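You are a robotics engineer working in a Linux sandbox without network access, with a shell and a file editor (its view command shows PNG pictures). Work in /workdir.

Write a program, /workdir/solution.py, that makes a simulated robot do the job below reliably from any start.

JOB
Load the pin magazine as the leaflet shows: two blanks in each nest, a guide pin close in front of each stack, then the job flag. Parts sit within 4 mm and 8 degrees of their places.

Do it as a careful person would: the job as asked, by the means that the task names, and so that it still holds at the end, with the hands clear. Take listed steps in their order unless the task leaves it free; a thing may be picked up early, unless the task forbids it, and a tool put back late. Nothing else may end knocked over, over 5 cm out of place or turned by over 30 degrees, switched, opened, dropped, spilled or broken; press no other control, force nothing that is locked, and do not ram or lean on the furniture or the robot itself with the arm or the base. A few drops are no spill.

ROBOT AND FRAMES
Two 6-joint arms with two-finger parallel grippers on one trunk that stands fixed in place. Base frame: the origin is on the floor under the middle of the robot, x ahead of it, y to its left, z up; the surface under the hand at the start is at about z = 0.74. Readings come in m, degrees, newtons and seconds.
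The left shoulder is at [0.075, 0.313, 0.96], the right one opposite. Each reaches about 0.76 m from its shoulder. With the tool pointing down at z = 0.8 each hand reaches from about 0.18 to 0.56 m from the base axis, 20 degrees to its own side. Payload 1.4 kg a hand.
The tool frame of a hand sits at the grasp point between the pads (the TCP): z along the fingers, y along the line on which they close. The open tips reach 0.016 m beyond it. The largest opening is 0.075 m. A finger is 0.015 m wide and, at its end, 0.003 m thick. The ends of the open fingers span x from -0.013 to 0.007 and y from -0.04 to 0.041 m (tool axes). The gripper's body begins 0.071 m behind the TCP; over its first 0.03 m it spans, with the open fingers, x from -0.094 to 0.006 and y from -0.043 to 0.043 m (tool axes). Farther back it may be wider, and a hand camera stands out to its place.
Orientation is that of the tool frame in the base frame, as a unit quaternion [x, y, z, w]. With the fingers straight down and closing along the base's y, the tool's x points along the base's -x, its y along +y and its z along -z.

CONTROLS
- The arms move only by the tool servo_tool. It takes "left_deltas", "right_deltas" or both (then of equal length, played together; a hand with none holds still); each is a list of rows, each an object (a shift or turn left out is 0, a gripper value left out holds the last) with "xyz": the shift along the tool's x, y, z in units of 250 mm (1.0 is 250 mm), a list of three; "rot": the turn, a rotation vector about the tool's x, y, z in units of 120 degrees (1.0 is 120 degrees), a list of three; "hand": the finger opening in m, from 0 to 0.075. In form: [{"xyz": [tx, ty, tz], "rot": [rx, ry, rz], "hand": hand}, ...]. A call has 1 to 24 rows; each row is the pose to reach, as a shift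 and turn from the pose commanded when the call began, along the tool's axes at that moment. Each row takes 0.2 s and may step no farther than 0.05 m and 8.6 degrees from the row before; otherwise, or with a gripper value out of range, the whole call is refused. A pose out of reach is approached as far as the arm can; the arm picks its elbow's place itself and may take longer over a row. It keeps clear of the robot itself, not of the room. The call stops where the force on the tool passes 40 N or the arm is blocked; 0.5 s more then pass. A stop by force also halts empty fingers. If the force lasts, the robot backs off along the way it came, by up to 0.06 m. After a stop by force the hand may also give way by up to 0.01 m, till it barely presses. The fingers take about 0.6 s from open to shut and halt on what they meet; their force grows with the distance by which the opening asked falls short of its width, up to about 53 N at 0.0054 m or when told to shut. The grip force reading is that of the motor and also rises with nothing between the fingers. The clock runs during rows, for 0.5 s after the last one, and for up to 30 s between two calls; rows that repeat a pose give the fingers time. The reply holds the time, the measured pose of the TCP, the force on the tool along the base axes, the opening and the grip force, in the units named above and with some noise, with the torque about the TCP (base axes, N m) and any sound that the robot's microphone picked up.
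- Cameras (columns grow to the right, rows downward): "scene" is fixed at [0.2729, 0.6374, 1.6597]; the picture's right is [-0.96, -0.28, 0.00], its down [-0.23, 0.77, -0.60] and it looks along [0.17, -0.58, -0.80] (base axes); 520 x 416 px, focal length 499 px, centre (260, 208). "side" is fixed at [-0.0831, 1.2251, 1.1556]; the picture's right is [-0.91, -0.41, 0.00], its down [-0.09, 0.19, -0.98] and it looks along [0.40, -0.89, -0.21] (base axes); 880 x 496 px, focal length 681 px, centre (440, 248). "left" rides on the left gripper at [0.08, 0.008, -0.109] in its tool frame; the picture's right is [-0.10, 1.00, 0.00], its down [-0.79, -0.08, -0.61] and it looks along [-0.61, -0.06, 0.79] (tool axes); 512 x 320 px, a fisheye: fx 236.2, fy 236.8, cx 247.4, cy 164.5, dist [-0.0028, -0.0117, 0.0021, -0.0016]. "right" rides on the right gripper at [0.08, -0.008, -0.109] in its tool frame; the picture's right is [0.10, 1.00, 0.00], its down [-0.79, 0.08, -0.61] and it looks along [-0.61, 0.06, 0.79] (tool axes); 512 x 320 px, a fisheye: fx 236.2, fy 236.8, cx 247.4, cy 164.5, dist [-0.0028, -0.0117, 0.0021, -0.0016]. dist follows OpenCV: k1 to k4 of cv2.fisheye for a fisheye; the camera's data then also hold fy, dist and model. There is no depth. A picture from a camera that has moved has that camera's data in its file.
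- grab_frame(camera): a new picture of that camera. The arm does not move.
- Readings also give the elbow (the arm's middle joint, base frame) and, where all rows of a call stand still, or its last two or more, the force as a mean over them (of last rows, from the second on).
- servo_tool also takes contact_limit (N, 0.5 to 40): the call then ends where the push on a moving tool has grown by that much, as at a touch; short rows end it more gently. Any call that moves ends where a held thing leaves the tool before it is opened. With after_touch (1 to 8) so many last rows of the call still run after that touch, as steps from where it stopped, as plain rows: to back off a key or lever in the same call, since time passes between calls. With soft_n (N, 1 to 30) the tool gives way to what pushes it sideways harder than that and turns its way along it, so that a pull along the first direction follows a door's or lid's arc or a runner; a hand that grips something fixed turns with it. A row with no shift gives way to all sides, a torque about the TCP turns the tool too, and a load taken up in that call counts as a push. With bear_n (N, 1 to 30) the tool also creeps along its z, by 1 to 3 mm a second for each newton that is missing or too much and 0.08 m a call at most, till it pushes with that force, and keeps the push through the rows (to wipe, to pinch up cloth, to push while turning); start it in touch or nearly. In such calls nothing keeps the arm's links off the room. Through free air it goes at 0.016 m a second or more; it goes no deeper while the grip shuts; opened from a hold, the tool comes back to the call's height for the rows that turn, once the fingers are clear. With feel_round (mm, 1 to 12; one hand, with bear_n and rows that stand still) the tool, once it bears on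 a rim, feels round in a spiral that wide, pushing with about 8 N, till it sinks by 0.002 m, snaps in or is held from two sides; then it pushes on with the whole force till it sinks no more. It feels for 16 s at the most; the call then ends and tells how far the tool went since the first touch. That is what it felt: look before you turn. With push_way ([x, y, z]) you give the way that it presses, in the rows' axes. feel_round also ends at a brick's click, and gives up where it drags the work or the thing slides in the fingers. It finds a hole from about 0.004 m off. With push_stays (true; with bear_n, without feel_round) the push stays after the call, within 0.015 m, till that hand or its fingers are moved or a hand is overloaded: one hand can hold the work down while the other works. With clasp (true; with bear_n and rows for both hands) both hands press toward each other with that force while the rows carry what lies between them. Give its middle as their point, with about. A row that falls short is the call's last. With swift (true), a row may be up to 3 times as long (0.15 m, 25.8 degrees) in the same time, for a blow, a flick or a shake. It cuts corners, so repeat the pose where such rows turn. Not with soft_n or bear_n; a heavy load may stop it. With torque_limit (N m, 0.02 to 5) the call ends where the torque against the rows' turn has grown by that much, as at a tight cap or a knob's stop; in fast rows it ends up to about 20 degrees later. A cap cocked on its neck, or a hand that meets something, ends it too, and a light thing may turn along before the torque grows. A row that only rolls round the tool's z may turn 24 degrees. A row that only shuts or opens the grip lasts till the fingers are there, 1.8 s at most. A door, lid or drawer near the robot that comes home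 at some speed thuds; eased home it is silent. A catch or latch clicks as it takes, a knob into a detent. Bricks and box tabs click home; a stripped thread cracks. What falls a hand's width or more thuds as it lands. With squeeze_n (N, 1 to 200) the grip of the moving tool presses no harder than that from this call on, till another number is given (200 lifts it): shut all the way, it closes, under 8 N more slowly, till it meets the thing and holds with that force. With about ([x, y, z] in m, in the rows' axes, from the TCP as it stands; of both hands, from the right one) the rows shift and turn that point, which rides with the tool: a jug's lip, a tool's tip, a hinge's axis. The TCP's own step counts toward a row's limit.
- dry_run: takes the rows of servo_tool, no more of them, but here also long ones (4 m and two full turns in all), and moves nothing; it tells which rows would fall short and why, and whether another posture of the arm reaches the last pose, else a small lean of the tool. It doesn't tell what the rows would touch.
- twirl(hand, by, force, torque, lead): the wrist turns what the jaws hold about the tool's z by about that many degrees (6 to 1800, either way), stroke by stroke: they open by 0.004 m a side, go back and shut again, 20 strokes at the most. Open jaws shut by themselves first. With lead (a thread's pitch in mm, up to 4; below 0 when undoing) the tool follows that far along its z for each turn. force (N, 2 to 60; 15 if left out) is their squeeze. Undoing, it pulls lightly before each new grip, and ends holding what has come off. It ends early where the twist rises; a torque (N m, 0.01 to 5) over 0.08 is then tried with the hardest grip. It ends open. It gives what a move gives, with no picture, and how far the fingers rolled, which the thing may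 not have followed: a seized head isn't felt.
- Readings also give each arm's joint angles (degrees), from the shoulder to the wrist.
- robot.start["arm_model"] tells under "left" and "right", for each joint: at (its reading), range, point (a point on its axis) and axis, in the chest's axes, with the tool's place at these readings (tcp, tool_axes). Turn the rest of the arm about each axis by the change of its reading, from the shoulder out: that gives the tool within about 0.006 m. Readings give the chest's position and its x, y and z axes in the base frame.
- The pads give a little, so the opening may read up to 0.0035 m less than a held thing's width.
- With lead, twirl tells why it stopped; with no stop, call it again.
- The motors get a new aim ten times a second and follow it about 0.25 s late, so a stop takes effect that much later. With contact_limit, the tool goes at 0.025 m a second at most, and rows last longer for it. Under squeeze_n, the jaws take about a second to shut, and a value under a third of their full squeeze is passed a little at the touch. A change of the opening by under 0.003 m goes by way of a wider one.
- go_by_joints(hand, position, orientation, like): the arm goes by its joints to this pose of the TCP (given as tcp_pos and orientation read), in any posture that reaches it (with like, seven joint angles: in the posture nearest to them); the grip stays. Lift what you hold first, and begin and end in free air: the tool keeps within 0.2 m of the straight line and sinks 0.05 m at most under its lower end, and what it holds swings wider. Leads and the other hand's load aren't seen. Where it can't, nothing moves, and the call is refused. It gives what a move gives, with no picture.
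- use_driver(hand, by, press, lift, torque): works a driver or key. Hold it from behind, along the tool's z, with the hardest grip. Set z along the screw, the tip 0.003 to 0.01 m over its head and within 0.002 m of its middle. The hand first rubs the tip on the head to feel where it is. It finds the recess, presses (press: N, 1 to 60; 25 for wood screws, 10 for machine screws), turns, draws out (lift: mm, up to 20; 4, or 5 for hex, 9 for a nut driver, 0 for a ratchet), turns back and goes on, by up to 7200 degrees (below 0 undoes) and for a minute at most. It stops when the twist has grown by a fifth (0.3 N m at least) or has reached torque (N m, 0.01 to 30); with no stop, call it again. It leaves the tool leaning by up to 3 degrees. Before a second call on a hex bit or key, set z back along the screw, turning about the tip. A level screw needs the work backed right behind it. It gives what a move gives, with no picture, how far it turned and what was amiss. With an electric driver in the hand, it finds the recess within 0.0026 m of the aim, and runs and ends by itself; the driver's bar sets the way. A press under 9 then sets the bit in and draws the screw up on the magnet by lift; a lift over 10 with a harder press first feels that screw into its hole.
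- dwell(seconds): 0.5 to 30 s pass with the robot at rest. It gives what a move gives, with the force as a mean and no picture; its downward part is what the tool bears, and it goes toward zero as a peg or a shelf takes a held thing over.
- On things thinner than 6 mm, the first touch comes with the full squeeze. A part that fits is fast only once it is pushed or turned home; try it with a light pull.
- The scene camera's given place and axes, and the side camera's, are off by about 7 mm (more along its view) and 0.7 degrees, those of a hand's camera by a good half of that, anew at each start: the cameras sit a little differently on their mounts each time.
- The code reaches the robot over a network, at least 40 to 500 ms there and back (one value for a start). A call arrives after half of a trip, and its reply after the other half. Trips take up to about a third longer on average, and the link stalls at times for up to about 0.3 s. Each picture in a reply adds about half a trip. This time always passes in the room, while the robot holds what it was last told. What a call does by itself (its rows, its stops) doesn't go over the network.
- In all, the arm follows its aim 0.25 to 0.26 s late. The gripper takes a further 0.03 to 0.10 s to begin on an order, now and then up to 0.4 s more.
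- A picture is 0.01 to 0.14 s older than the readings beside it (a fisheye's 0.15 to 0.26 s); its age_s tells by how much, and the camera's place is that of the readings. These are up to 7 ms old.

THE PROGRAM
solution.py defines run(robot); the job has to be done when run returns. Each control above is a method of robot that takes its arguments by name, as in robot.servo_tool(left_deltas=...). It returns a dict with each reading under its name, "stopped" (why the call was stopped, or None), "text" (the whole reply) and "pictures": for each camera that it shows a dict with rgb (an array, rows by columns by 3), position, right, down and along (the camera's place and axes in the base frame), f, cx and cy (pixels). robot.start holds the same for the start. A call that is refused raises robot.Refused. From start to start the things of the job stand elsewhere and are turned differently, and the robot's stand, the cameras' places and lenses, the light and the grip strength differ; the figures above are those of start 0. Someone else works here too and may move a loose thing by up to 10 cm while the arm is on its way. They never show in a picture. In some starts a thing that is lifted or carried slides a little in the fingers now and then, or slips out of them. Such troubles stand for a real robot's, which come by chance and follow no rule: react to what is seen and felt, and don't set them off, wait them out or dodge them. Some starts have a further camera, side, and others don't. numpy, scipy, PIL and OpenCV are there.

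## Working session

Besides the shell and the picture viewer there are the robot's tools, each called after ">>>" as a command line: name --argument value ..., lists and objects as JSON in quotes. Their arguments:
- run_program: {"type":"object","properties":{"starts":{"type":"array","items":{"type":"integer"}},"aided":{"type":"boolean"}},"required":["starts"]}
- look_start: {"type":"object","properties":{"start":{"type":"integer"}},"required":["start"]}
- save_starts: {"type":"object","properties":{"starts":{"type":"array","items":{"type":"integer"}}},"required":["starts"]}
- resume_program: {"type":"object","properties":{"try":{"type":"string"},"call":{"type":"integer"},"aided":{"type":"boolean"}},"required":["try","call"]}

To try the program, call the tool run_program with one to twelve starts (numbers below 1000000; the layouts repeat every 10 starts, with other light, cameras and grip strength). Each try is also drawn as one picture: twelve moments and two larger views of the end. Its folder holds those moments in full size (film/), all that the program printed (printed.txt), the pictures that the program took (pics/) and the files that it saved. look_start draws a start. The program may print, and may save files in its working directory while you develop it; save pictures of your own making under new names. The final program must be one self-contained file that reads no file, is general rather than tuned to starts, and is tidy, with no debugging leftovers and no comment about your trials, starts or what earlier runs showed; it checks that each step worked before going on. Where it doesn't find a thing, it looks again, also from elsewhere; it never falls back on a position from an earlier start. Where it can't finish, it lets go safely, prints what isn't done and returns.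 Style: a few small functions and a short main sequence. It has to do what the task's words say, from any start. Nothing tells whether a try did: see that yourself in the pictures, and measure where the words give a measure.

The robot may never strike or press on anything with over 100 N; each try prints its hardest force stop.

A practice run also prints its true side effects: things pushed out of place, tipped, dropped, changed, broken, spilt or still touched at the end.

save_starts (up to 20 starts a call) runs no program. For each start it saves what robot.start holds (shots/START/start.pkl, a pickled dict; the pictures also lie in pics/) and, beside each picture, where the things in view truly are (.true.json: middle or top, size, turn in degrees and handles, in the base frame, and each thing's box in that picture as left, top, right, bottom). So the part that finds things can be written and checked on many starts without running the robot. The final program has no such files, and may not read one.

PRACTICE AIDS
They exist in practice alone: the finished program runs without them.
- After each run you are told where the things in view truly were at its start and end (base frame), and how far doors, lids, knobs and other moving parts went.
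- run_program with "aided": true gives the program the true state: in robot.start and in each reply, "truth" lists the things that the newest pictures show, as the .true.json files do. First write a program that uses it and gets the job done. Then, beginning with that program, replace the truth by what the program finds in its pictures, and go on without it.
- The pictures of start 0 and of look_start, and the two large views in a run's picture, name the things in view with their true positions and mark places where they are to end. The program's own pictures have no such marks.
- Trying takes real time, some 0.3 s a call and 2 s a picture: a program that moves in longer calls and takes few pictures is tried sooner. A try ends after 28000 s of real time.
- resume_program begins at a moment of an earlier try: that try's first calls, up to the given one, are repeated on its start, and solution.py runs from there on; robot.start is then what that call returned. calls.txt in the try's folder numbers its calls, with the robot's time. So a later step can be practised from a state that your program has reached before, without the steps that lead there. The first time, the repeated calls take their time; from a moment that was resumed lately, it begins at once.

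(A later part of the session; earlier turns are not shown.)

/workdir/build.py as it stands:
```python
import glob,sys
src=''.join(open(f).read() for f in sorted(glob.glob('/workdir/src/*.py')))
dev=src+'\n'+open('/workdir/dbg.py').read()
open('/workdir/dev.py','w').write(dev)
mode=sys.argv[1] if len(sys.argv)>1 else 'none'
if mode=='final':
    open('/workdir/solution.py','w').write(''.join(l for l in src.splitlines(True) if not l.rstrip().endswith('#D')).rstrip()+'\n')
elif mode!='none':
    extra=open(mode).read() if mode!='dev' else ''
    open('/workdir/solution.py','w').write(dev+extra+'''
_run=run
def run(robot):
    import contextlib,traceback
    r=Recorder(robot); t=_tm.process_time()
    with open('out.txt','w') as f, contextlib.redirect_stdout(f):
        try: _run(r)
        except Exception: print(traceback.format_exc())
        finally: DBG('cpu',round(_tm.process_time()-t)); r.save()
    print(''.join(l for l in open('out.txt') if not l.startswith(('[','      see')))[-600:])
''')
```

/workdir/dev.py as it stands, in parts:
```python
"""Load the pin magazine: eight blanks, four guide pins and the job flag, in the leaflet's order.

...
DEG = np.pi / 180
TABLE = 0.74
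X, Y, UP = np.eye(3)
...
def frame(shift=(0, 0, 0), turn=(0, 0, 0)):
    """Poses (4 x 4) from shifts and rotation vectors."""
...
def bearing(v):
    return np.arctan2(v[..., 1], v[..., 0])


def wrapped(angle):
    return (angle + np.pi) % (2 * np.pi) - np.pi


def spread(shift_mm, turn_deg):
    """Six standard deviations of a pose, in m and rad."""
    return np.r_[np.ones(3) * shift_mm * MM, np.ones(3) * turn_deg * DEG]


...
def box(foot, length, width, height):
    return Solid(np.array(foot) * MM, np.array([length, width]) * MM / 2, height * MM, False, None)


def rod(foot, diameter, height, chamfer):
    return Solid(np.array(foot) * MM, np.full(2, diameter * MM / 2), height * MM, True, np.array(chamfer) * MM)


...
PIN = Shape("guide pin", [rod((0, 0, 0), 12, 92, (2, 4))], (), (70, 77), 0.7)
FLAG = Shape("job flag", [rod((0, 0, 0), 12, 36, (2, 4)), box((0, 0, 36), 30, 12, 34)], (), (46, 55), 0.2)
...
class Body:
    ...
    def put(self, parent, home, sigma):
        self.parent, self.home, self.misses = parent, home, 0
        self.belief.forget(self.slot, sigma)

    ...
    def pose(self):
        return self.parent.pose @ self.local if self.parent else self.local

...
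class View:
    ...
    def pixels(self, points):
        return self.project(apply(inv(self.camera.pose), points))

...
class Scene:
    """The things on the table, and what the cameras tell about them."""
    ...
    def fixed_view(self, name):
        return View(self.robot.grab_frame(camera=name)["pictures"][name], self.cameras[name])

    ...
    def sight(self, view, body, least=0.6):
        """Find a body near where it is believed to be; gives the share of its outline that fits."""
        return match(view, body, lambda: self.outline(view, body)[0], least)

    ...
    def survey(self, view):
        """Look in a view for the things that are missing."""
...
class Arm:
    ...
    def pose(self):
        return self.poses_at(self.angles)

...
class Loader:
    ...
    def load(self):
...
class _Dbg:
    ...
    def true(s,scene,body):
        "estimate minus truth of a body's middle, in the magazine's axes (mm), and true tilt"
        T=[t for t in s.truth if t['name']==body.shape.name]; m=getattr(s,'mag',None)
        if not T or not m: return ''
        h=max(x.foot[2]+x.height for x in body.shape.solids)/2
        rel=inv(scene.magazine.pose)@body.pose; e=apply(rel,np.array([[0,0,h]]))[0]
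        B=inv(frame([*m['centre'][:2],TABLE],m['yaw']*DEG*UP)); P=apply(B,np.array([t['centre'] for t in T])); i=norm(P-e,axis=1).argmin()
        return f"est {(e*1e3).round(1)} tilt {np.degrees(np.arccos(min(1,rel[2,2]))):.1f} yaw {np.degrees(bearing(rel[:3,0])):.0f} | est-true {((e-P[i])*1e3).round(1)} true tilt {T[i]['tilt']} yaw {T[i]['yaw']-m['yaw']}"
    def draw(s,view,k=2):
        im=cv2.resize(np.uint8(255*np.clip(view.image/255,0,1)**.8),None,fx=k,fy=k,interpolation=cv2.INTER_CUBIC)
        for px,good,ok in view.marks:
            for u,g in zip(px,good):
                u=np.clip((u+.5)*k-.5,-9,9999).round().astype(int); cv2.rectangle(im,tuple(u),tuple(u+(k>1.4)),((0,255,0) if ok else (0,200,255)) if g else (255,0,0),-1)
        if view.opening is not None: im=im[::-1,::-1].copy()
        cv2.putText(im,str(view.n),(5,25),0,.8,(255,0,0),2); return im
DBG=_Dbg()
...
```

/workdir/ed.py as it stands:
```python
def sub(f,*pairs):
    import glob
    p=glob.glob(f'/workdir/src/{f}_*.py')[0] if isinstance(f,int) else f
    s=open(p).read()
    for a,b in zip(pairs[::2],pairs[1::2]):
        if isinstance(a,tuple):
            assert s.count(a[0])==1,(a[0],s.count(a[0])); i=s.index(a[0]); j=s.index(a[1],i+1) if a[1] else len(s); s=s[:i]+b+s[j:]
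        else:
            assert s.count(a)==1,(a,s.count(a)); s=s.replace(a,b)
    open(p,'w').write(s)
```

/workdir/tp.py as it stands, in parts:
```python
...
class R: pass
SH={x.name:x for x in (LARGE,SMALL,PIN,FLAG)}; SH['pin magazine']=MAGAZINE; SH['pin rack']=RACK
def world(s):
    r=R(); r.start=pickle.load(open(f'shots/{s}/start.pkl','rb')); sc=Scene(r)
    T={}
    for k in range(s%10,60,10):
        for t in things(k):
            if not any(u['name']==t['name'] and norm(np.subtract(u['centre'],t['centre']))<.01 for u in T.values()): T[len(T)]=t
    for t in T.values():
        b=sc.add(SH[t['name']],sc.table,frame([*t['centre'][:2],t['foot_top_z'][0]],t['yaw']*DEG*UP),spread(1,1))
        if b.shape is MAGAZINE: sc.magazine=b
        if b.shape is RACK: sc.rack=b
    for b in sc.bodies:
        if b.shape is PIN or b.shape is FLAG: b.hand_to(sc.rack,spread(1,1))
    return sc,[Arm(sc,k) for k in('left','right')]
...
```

View /workdir/v/a.png

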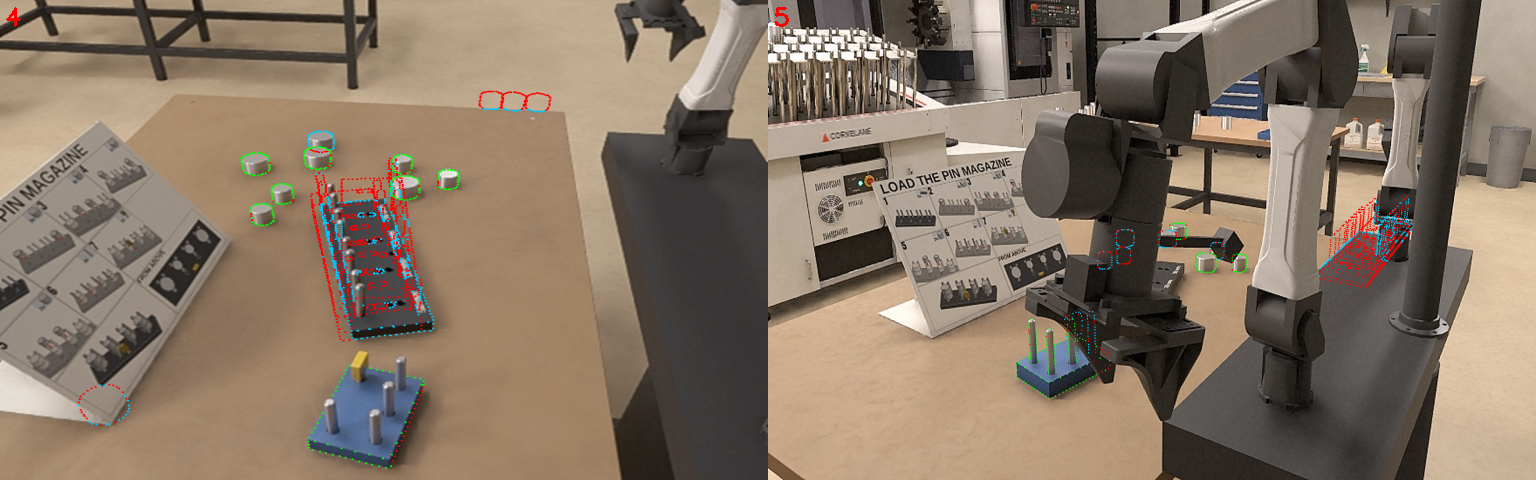

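```bash
cd /workdir && python - <<'E'
from ed import sub
sub(1,"12, 92, (2, 4))","11.85, 92, (2.7, 3))","12, 36, (2, 4)), box((0, 0, 36), 30, 12, 34)","12, 36.5, (2, 3)), box((0, 0, 36.5), 29.4, 10.8, 33)","HOLE_FLOOR), 12, 92, (4, 4))","HOLE_FLOOR), 11.85, 92, (4, 4))","rod((0, 0, 0), 36, BLANK","rod((0, 0, 0), 35.9, BLANK")
E
python build.py; cat > ts.py <<'E'
from dev import *
import pickle,json,sys,time
class R:
    def grab_frame(s,camera): return s.start
cam=sys.argv[2] if len(sys.argv)>2 else 'scene'
DBG.keep=True; ims=[]
for s in eval(sys.argv[1]):
    r=R(); r.start=pickle.load(open(f'shots/{s}/start.pkl','rb')); sc=Scene(r); t0=time.time(); DBG.n=s; DBG.line=[]; DBG.cands=[]
    if cam not in sc.cameras: continue
    th=json.load(open(f'shots/{s}/pics/000_{cam}.true.json'))['things']
    v=sc.fixed_view(cam); sc.survey(v); o=[]
    for b in sc.bodies:
        if b.shape is PIN or b.shape is FLAG: continue
        t=min(th,key=lambda t:norm(t['centre'][:2]-b.pose[:2,3])+.03*(b.shape.name not in t['name'])); e=norm(t['centre'][:2]-b.pose[:2,3])
        dy=0 if 'blank' in t['name'] else wrapped(bearing(b.pose[:3,0])-t['yaw']*DEG)/DEG
        if b.shape.name not in t['name'] or e>.045 or abs(dy)>4: o.append(f"{b.shape.name[:3]}->{t['name']} {e*1e3:.0f} {dy:.0f}")
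    if o or sc.missing or len(sys.argv)>3:
        print(s,len(th),[b.shape.name[:2] for b in sc.missing],o,' '.join(x.split('/')[0] for x in DBG.line if x[:2] in('ma','ra')))
        v.marks=[]
        for t in th:
            b={'pin magazine':sc.magazine,'pin rack':sc.rack}.get(t['name'])
            if b and not b.parent: b.put(sc.table,frame([*t['centre'][:2],TABLE],t['yaw']*DEG*UP),spread((2,2,0),(0,0,1)))
        for b in sc.bodies: sc.sight(v,b,.1)
        c=v.pixels(sc.magazine.pose[None,:3,3])[0]; c=np.clip(c-110,0,np.array(v.image.shape[1::-1])-220).astype(int)*3
        ims.append(cv2.putText(DBG.draw(v,3)[c[1]:c[1]+660,c[0]:c[0]+660].copy(),str(s),(5,25),0,.8,(255,0,0),2))
    DBG.views=[]
if ims: cv2.imwrite('v/a.png',np.hstack(ims[:3])[:,:,::-1])
E
export OMP_NUM_THREADS=1 OPENBLAS_NUM_THREADS=1; python ts.py '[0,14,2]' scene all
```

```text
0 15 ['sm'] [] ma!0.39 ma0.61 ma!0.31 ma!0.49 ra1.00
14 15 ['ma', 'la'] [] ma!0.44 ma!0.50 ma!0.27 ma!0.30 ra0.76
2 15 ['ma'] [] ma!0.23 ma!0.21 ma!0.22 ma!0.15 ra0.99
```

View /workdir/v/a.png

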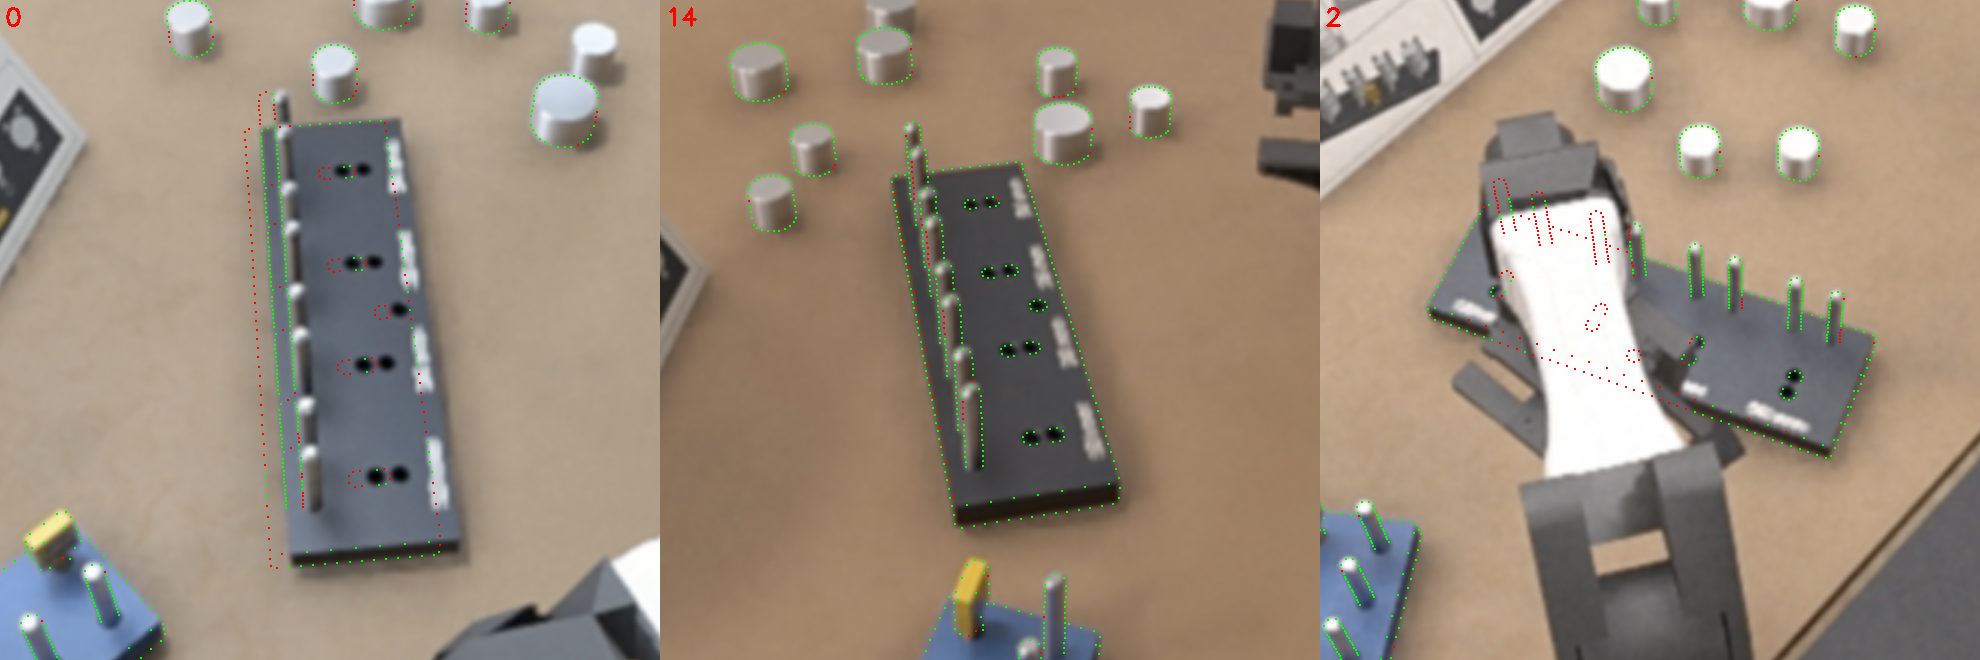

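```bash
cd /workdir && ls && wc -l src/* && cat src/1_geometry.py && cat build.py && cat ed.py
```

```text
L1.py
build.py
dbg.py
dev.py
ed.py
fits.pkl
fits2.pkl
kin.py
lay.py
lg.sh
lib0.py
lib1.py
mont.py
mont2.py
obs.pkl
ov.py
pics
rp.py
runs
seen.pkl
sheet.py
shots
solution.py
src
start0
t1.py
t10.py
t11.py
t2.py
t3.py
t4.py
t5.py
t6.py
t7.py
t8.py
t9.py
tf.py
tf2.py
tf3.py
th.py
tm.py
tp.py
tp2.py
tq.py
tq2.py
ts.py
v
vis0.py
vis1.py
z.py
zm.py
  270 src/1_geometry.py
  417 src/2_vision.py
  212 src/3_arm.py
  144 src/4_plan.py
  153 src/5_job.py
 1196 total
"""Load the pin magazine: eight blanks, four guide pins and the job flag, in the leaflet's order.

The arms read their own poses only roughly, so one Kalman filter estimates the errors of arms and
cameras together with the places of all things, from their outlines in the pictures. Grips are
chosen by search: reach is short, and the hand has little room between the pins.
"""
from collections import namedtuple
from itertools import product

import cv2
import numpy as np
from numpy.linalg import inv, norm
from scipy.spatial.transform import Rotation

MM = 0.001
DEG = np.pi / 180
TABLE = 0.74
X, Y, UP = np.eye(3)


class Setback(Exception):
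    """A step did not work out; the message tells what was seen or felt."""


# ---------------------------------------------------------------- poses

def frame(shift=(0, 0, 0), turn=(0, 0, 0)):
    """Poses (4 x 4) from shifts and rotation vectors."""
    shift, turn = np.broadcast_arrays(np.asarray(shift, float), np.asarray(turn, float))
    pose = np.zeros(shift.shape[:-1] + (4, 4))
    turns = Rotation.from_rotvec(turn.reshape(-1, 3).copy()).as_matrix()
    pose[..., :3, :3] = turns.reshape(shift.shape + (3,))
    pose[..., :3, 3] = shift
    pose[..., 3, 3] = 1
    return pose


def turn_of(pose):
    turns = Rotation.from_matrix(pose[..., :3, :3].reshape(-1, 3, 3)).as_rotvec()
    return turns.reshape(pose.shape[:-2] + (3,))


def place_of(pose):
    return pose[..., :3, 3]


def twist_of(pose):
    return np.concatenate([place_of(pose), turn_of(pose)], -1)


def apply(pose, points):
    return points @ np.swapaxes(pose[..., :3, :3], -1, -2) + pose[..., None, :3, 3]


def shifted(pose, shift):
    return frame(shift) @ pose


def unit(v):
    return v / (norm(v, axis=-1, keepdims=True) + 1e-12)


def level(v):
    return v * np.array([1, 1, 0])


def heading(angle):
    return np.stack([np.cos(angle), np.sin(angle), 0 * angle], -1)


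def bearing(v):
    return np.arctan2(v[..., 1], v[..., 0])


def wrapped(angle):
    return (angle + np.pi) % (2 * np.pi) - np.pi


def spread(shift_mm, turn_deg):
    """Six standard deviations of a pose, in m and rad."""
    return np.r_[np.ones(3) * shift_mm * MM, np.ones(3) * turn_deg * DEG]


def hand_turn(spin, pitch):
    """The tool tipped by pitch from straight down toward the bearing spin; the jaws close level."""
    spin, pitch = np.broadcast_arrays(spin, pitch)
    return frame(turn=spin[..., None] * UP) @ frame(turn=(np.pi - pitch[..., None]) * Y)


# ---------------------------------------------------------------- shapes

# An upright box or cylinder; foot is the middle of its underside, chamfer a width and a depth.
Solid = namedtuple("Solid", "foot half height is_round chamfer")
# Tip heights: how many mm above its foot the fingertips may be on a gripped thing, the firmer grip first.
Shape = namedtuple("Shape", "name solids holes tip_heights weight", defaults=((), (), 0))


def box(foot, length, width, height):
    return Solid(np.array(foot) * MM, np.array([length, width]) * MM / 2, height * MM, False, None)


def rod(foot, diameter, height, chamfer):
    return Solid(np.array(foot) * MM, np.full(2, diameter * MM / 2), height * MM, True, np.array(chamfer) * MM)


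# The magazine's own axes, in mm: x along its row of nests, y toward its fixed pins.
NESTS = (-129, -43, 43, 129)
PLATE, HOLE_FLOOR, BLANK_HEIGHT = 24, 6, 32
BACK_ROW, INNER_ROW, OUTER_ROW, FLAG_ROW = 36.8, -5.4, -21.4, -35
HOLE_RADIUS = 6.4 * MM
RACK_HOLES = np.array([(x, y, HOLE_FLOOR) for x, y in ((-45, -25), (0, -25), (45, -25), (-45, 25), (45, 25))]) * MM

MAGAZINE = Shape(
    "magazine",
    [box((0, 0, 2), 356, 110, PLATE - 2)]
    + [rod((x + side, BACK_ROW, HOLE_FLOOR), 11.85, 92, (4, 4)) for x in NESTS for side in (-17, 17)],
    np.array([(x, y, PLATE - 0.5) for x, y in [*product(NESTS, (INNER_ROW, OUTER_ROW)), (0, FLAG_ROW)]]) * MM)
RACK = Shape("rack", [box((0, 0, 0), 134, 94, 26)])
LARGE = Shape("large blank", [rod((0, 0, 0), 50, BLANK_HEIGHT, (1.2, 1.2))], (), (12, 20), 1.7)
SMALL = Shape("small blank", [rod((0, 0, 0), 35.9, BLANK_HEIGHT, (1.2, 1.2))], (), (12, 20), 0.9)
PIN = Shape("guide pin", [rod((0, 0, 0), 11.85, 92, (2.7, 3))], (), (70, 77), 0.7)
FLAG = Shape("job flag", [rod((0, 0, 0), 12, 36.5, (2, 3)), box((0, 0, 36.5), 29.4, 10.8, 33)], (), (46, 55), 0.2)
BEAM = box((70, 0, 810), 230, 860, 72)

# A finger in the tool's axes: at each z its thickness and the x of its slanted edge.
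FINGER_Z = np.array([-55, -36, -24, -18, -10, -5, 4, 16]) * MM
FINGER_THICKNESS = np.array([23.8, 17.5, 12.3, 9.7, 7.5, 6.1, 4.75, 2.6]) * MM
FINGER_SLANT = np.array([-94, -50, -33.2, -29.5, -24.6, -21.3, -15.4, -4]) * MM
TIP = np.array([6.5, 0, 16]) * MM
PAD = np.array([0, 0, 6]) * MM
WIDEST = 75 * MM


def is_blank(shape):
    return shape is LARGE or shape is SMALL


def lattice(xs, ys, zs):
    return np.array(list(product(xs, ys, zs)))


def finger_points(opening, side):
    rows = []
    for z in np.r_[16:-20:-4, -20:-56:-7] * MM:
        xs = np.linspace(np.interp(z, FINGER_Z, FINGER_SLANT), TIP[0], 4)
        ys = opening / 2 + np.linspace(0, np.interp(z, FINGER_Z, FINGER_THICKNESS), 2 + (z < -0.02))
        rows.append(lattice(xs, side * ys, [z]))
    return np.vstack(rows)


def palm_points(opening):
    half = max(opening / 2 + 26 * MM, 50 * MM)
    return lattice(np.array([-96, -40, -15, 9]) * MM, np.linspace(-half, half, 11), [-0.055, -0.07, -0.085])


def hand_points(opening):
    """Points on fingers, palm, wrist and camera; the camera's lie a little outside it."""
    edge = np.array([-13, 0, 13]) * MM
    camera = apply(frame((0.087, 0, -0.118), -37 * DEG * Y), lattice(edge, 1.7 * edge, edge))
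    stalk = lattice(np.arange(-0.01, 0.08, 0.01), edge, [-0.112])
    wrist = lattice([-0.01], 2 * edge, np.arange(-0.2, -0.09, 0.015))
    return np.vstack([finger_points(opening, 1), finger_points(opening, -1), palm_points(opening),
                      camera, stalk, wrist])


def shape_points(shape):
    rows = []
    for solid in shape.solids:
        ring = heading(np.arange(0, 360, 22.5) * DEG)
        if not solid.is_round:
            ring /= abs(ring).max(1, keepdims=True)
        rows += [solid.foot + ring * np.r_[solid.half, 0] + z * UP for z in np.linspace(0, solid.height, 4)]
    return np.vstack(rows)


def solid_distance(solid, points):
    """How far points lie outside a solid; below zero inside it."""
    p = points - solid.foot
    if solid.is_round:
        side = np.hypot(p[..., 0], p[..., 1]) - solid.half[0]
    else:
        over = abs(p[..., :2]) - solid.half
        side = norm(np.maximum(over, 0), axis=-1) + np.minimum(over.max(-1), 0)
    end = abs(p[..., 2] - solid.height / 2) - solid.height / 2
    return np.hypot(np.maximum(side, 0), np.maximum(end, 0)) + np.minimum(np.maximum(side, end), 0)


def solid_hides(solid, eye, points):
    """Whether the solid, a little widened, lies between the eye and each point."""
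    start, ray, half = eye - solid.foot, points - eye + 1e-9, solid.half + 1.5 * MM
    slabs = np.sort([(np.r_[-half, -MM] - start) / ray, (np.r_[half, solid.height - MM] - start) / ray], 0)
    enter, leave = slabs[0].max(1), slabs[1].min(1)
    if solid.is_round:
        square, along = (ray[:, :2] ** 2).sum(1), ray[:, :2] @ start[:2]
        root = np.sqrt(np.maximum(along ** 2 - square * (start[:2] @ start[:2] - half[0] ** 2), 0))
        enter, leave = np.maximum(enter, (-along - root) / square), np.minimum(leave, (root - along) / square)
    return (enter < leave) & (enter < 1) & (leave > 0)


# ---------------------------------------------------------------- outlines
# An outline has one row for each edge point: place, tangent, outward direction and polarity
# (1: brighter outside, -1: darker outside, 0: any change of colour).

def edge_rows(points, tangent, outward, polarity):
    return np.column_stack([*np.broadcast_arrays(points, tangent, outward), np.full(len(points), polarity)])


def line_edge(a, b, outward, step, polarity=0):
    count = max(2, int(norm(b - a) / step))
    return edge_rows(a + np.outer(np.arange(count) + 0.5, b - a) / count, unit(b - a), outward, polarity)


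def arc_edge(centre, radius, middle, half_angle, step, polarity=0):
    count = max(3, int(2 * half_angle * radius / step))
    out = heading(middle + half_angle * ((2 * np.arange(count) + 1) / count - 1))
    return edge_rows(centre + radius * out, np.cross(UP, out), out, polarity)


def rod_outline(solid, eye, step):
    radius, (width, depth), to_eye = solid.half[0], solid.chamfer, eye - solid.foot
    near, facing = bearing(to_eye), np.arccos(min(radius / norm(to_eye[:2]), 0.95))
    rows = []
    for out in heading(near + np.array([-facing, facing])):
        foot = solid.foot + radius * out
        rows.append(line_edge(foot + depth * UP, foot + (solid.height - depth) * UP, out, step))
    for z, sign in ((0, -1), (solid.height, 1)):
        beyond = sign * (to_eye[2] - z)
        middle, half_angle = (near + np.pi, np.pi - facing) if beyond > 0 else (near, facing)
        rim = arc_edge(solid.foot + (z - sign * depth) * UP, radius, middle, 0.9 * half_angle, step)
        out = rim[:, 6:9]
        chamfer_seen = depth * (out @ to_eye - radius) + width * beyond > 0
        rim[:, :3] += (chamfer_seen != (beyond > 0))[:, None] * (sign * depth * UP - width * out)
        rim[:, 6:9] += sign * UP
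        rows.append(rim)
    return np.vstack(rows)


def box_outline(solid, eye, step, dark):
    corners = solid.foot + np.array([(-1, -1, 0), (1, -1, 0), (1, 1, 0), (-1, 1, 0)]) * np.r_[solid.half, 0]
    faces, top = np.array([-Y, X, Y, -X]), solid.height * UP
    seen = ((eye - corners) * faces).sum(1) > 0
    from_above = eye[2] > solid.foot[2] + solid.height
    rows = []
    for i, (a, b) in enumerate(zip(corners, np.roll(corners, -1, 0))):
        if seen[i]:
            rows += [line_edge(a, b, faces[i], step, dark), line_edge(a + top, b + top, faces[i], 2 * step, -dark)]
        elif from_above:
            rows.append(line_edge(a + top, b + top, faces[i], step, dark))
        if seen[i] != seen[i - 1]:
            rows.append(line_edge(a, a + top, faces[i] + faces[i - 1], step, dark))
    return np.vstack(rows)


def holes_outline(holes, step):
    rows = np.vstack([arc_edge(hole, HOLE_RADIUS, 0, np.pi, step, 1) for hole in holes])
    to_neighbour = np.sort(norm(rows[:, None, :3] - holes, axis=2), 1)[:, 1]
    return rows[to_neighbour > HOLE_RADIUS + 4.5 * MM]


def fingers_outline(opening):
    rows = []
    for side in (1, -1):
        inner = np.column_stack([FINGER_SLANT, np.full(len(FINGER_Z), side * opening / 2), FINGER_Z])
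        outer = inner * [0, 1, 1] + TIP[0] * X + np.outer(side * FINGER_THICKNESS, Y)
        inner = np.vstack([inner[2:], TIP + side * opening / 2 * Y])
        for chain, out in ((outer[1:], side * Y), (inner, -side * Y)):
            rows += [line_edge(a, b, out, 2 * MM, 1) for a, b in zip(chain, chain[1:])]
    return np.vstack(rows)


import glob,sys
src=''.join(open(f).read() for f in sorted(glob.glob('/workdir/src/*.py')))
dev=src+'\n'+open('/workdir/dbg.py').read()
open('/workdir/dev.py','w').write(dev)
mode=sys.argv[1] if len(sys.argv)>1 else 'none'
if mode=='final':
    open('/workdir/solution.py','w').write(''.join(l for l in src.splitlines(True) if not l.rstrip().endswith('#D')).rstrip()+'\n')
elif mode!='none':
    extra=open(mode).read() if mode!='dev' else ''
    open('/workdir/solution.py','w').write(dev+extra+'''
_run=run
def run(robot):
    import contextlib,traceback
    r=Recorder(robot); t=_tm.process_time()
    with open('out.txt','w') as f, contextlib.redirect_stdout(f):
        try: _run(r)
        except Exception: print(traceback.format_exc())
        finally: DBG('cpu',round(_tm.process_time()-t)); r.save()
    print(''.join(l for l in open('out.txt') if not l.startswith(('[','      see')))[-600:])
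''')
def sub(f,*pairs):
    import glob
    p=glob.glob(f'/workdir/src/{f}_*.py')[0] if isinstance(f,int) else f
    s=open(p).read()
    for a,b in zip(pairs[::2],pairs[1::2]):
        if isinstance(a,tuple):
            assert s.count(a[0])==1,(a[0],s.count(a[0])); i=s.index(a[0]); j=s.index(a[1],i+1) if a[1] else len(s); s=s[:i]+b+s[j:]
        else:
            assert s.count(a)==1,(a,s.count(a)); s=s.replace(a,b)
    open(p,'w').write(s)
```

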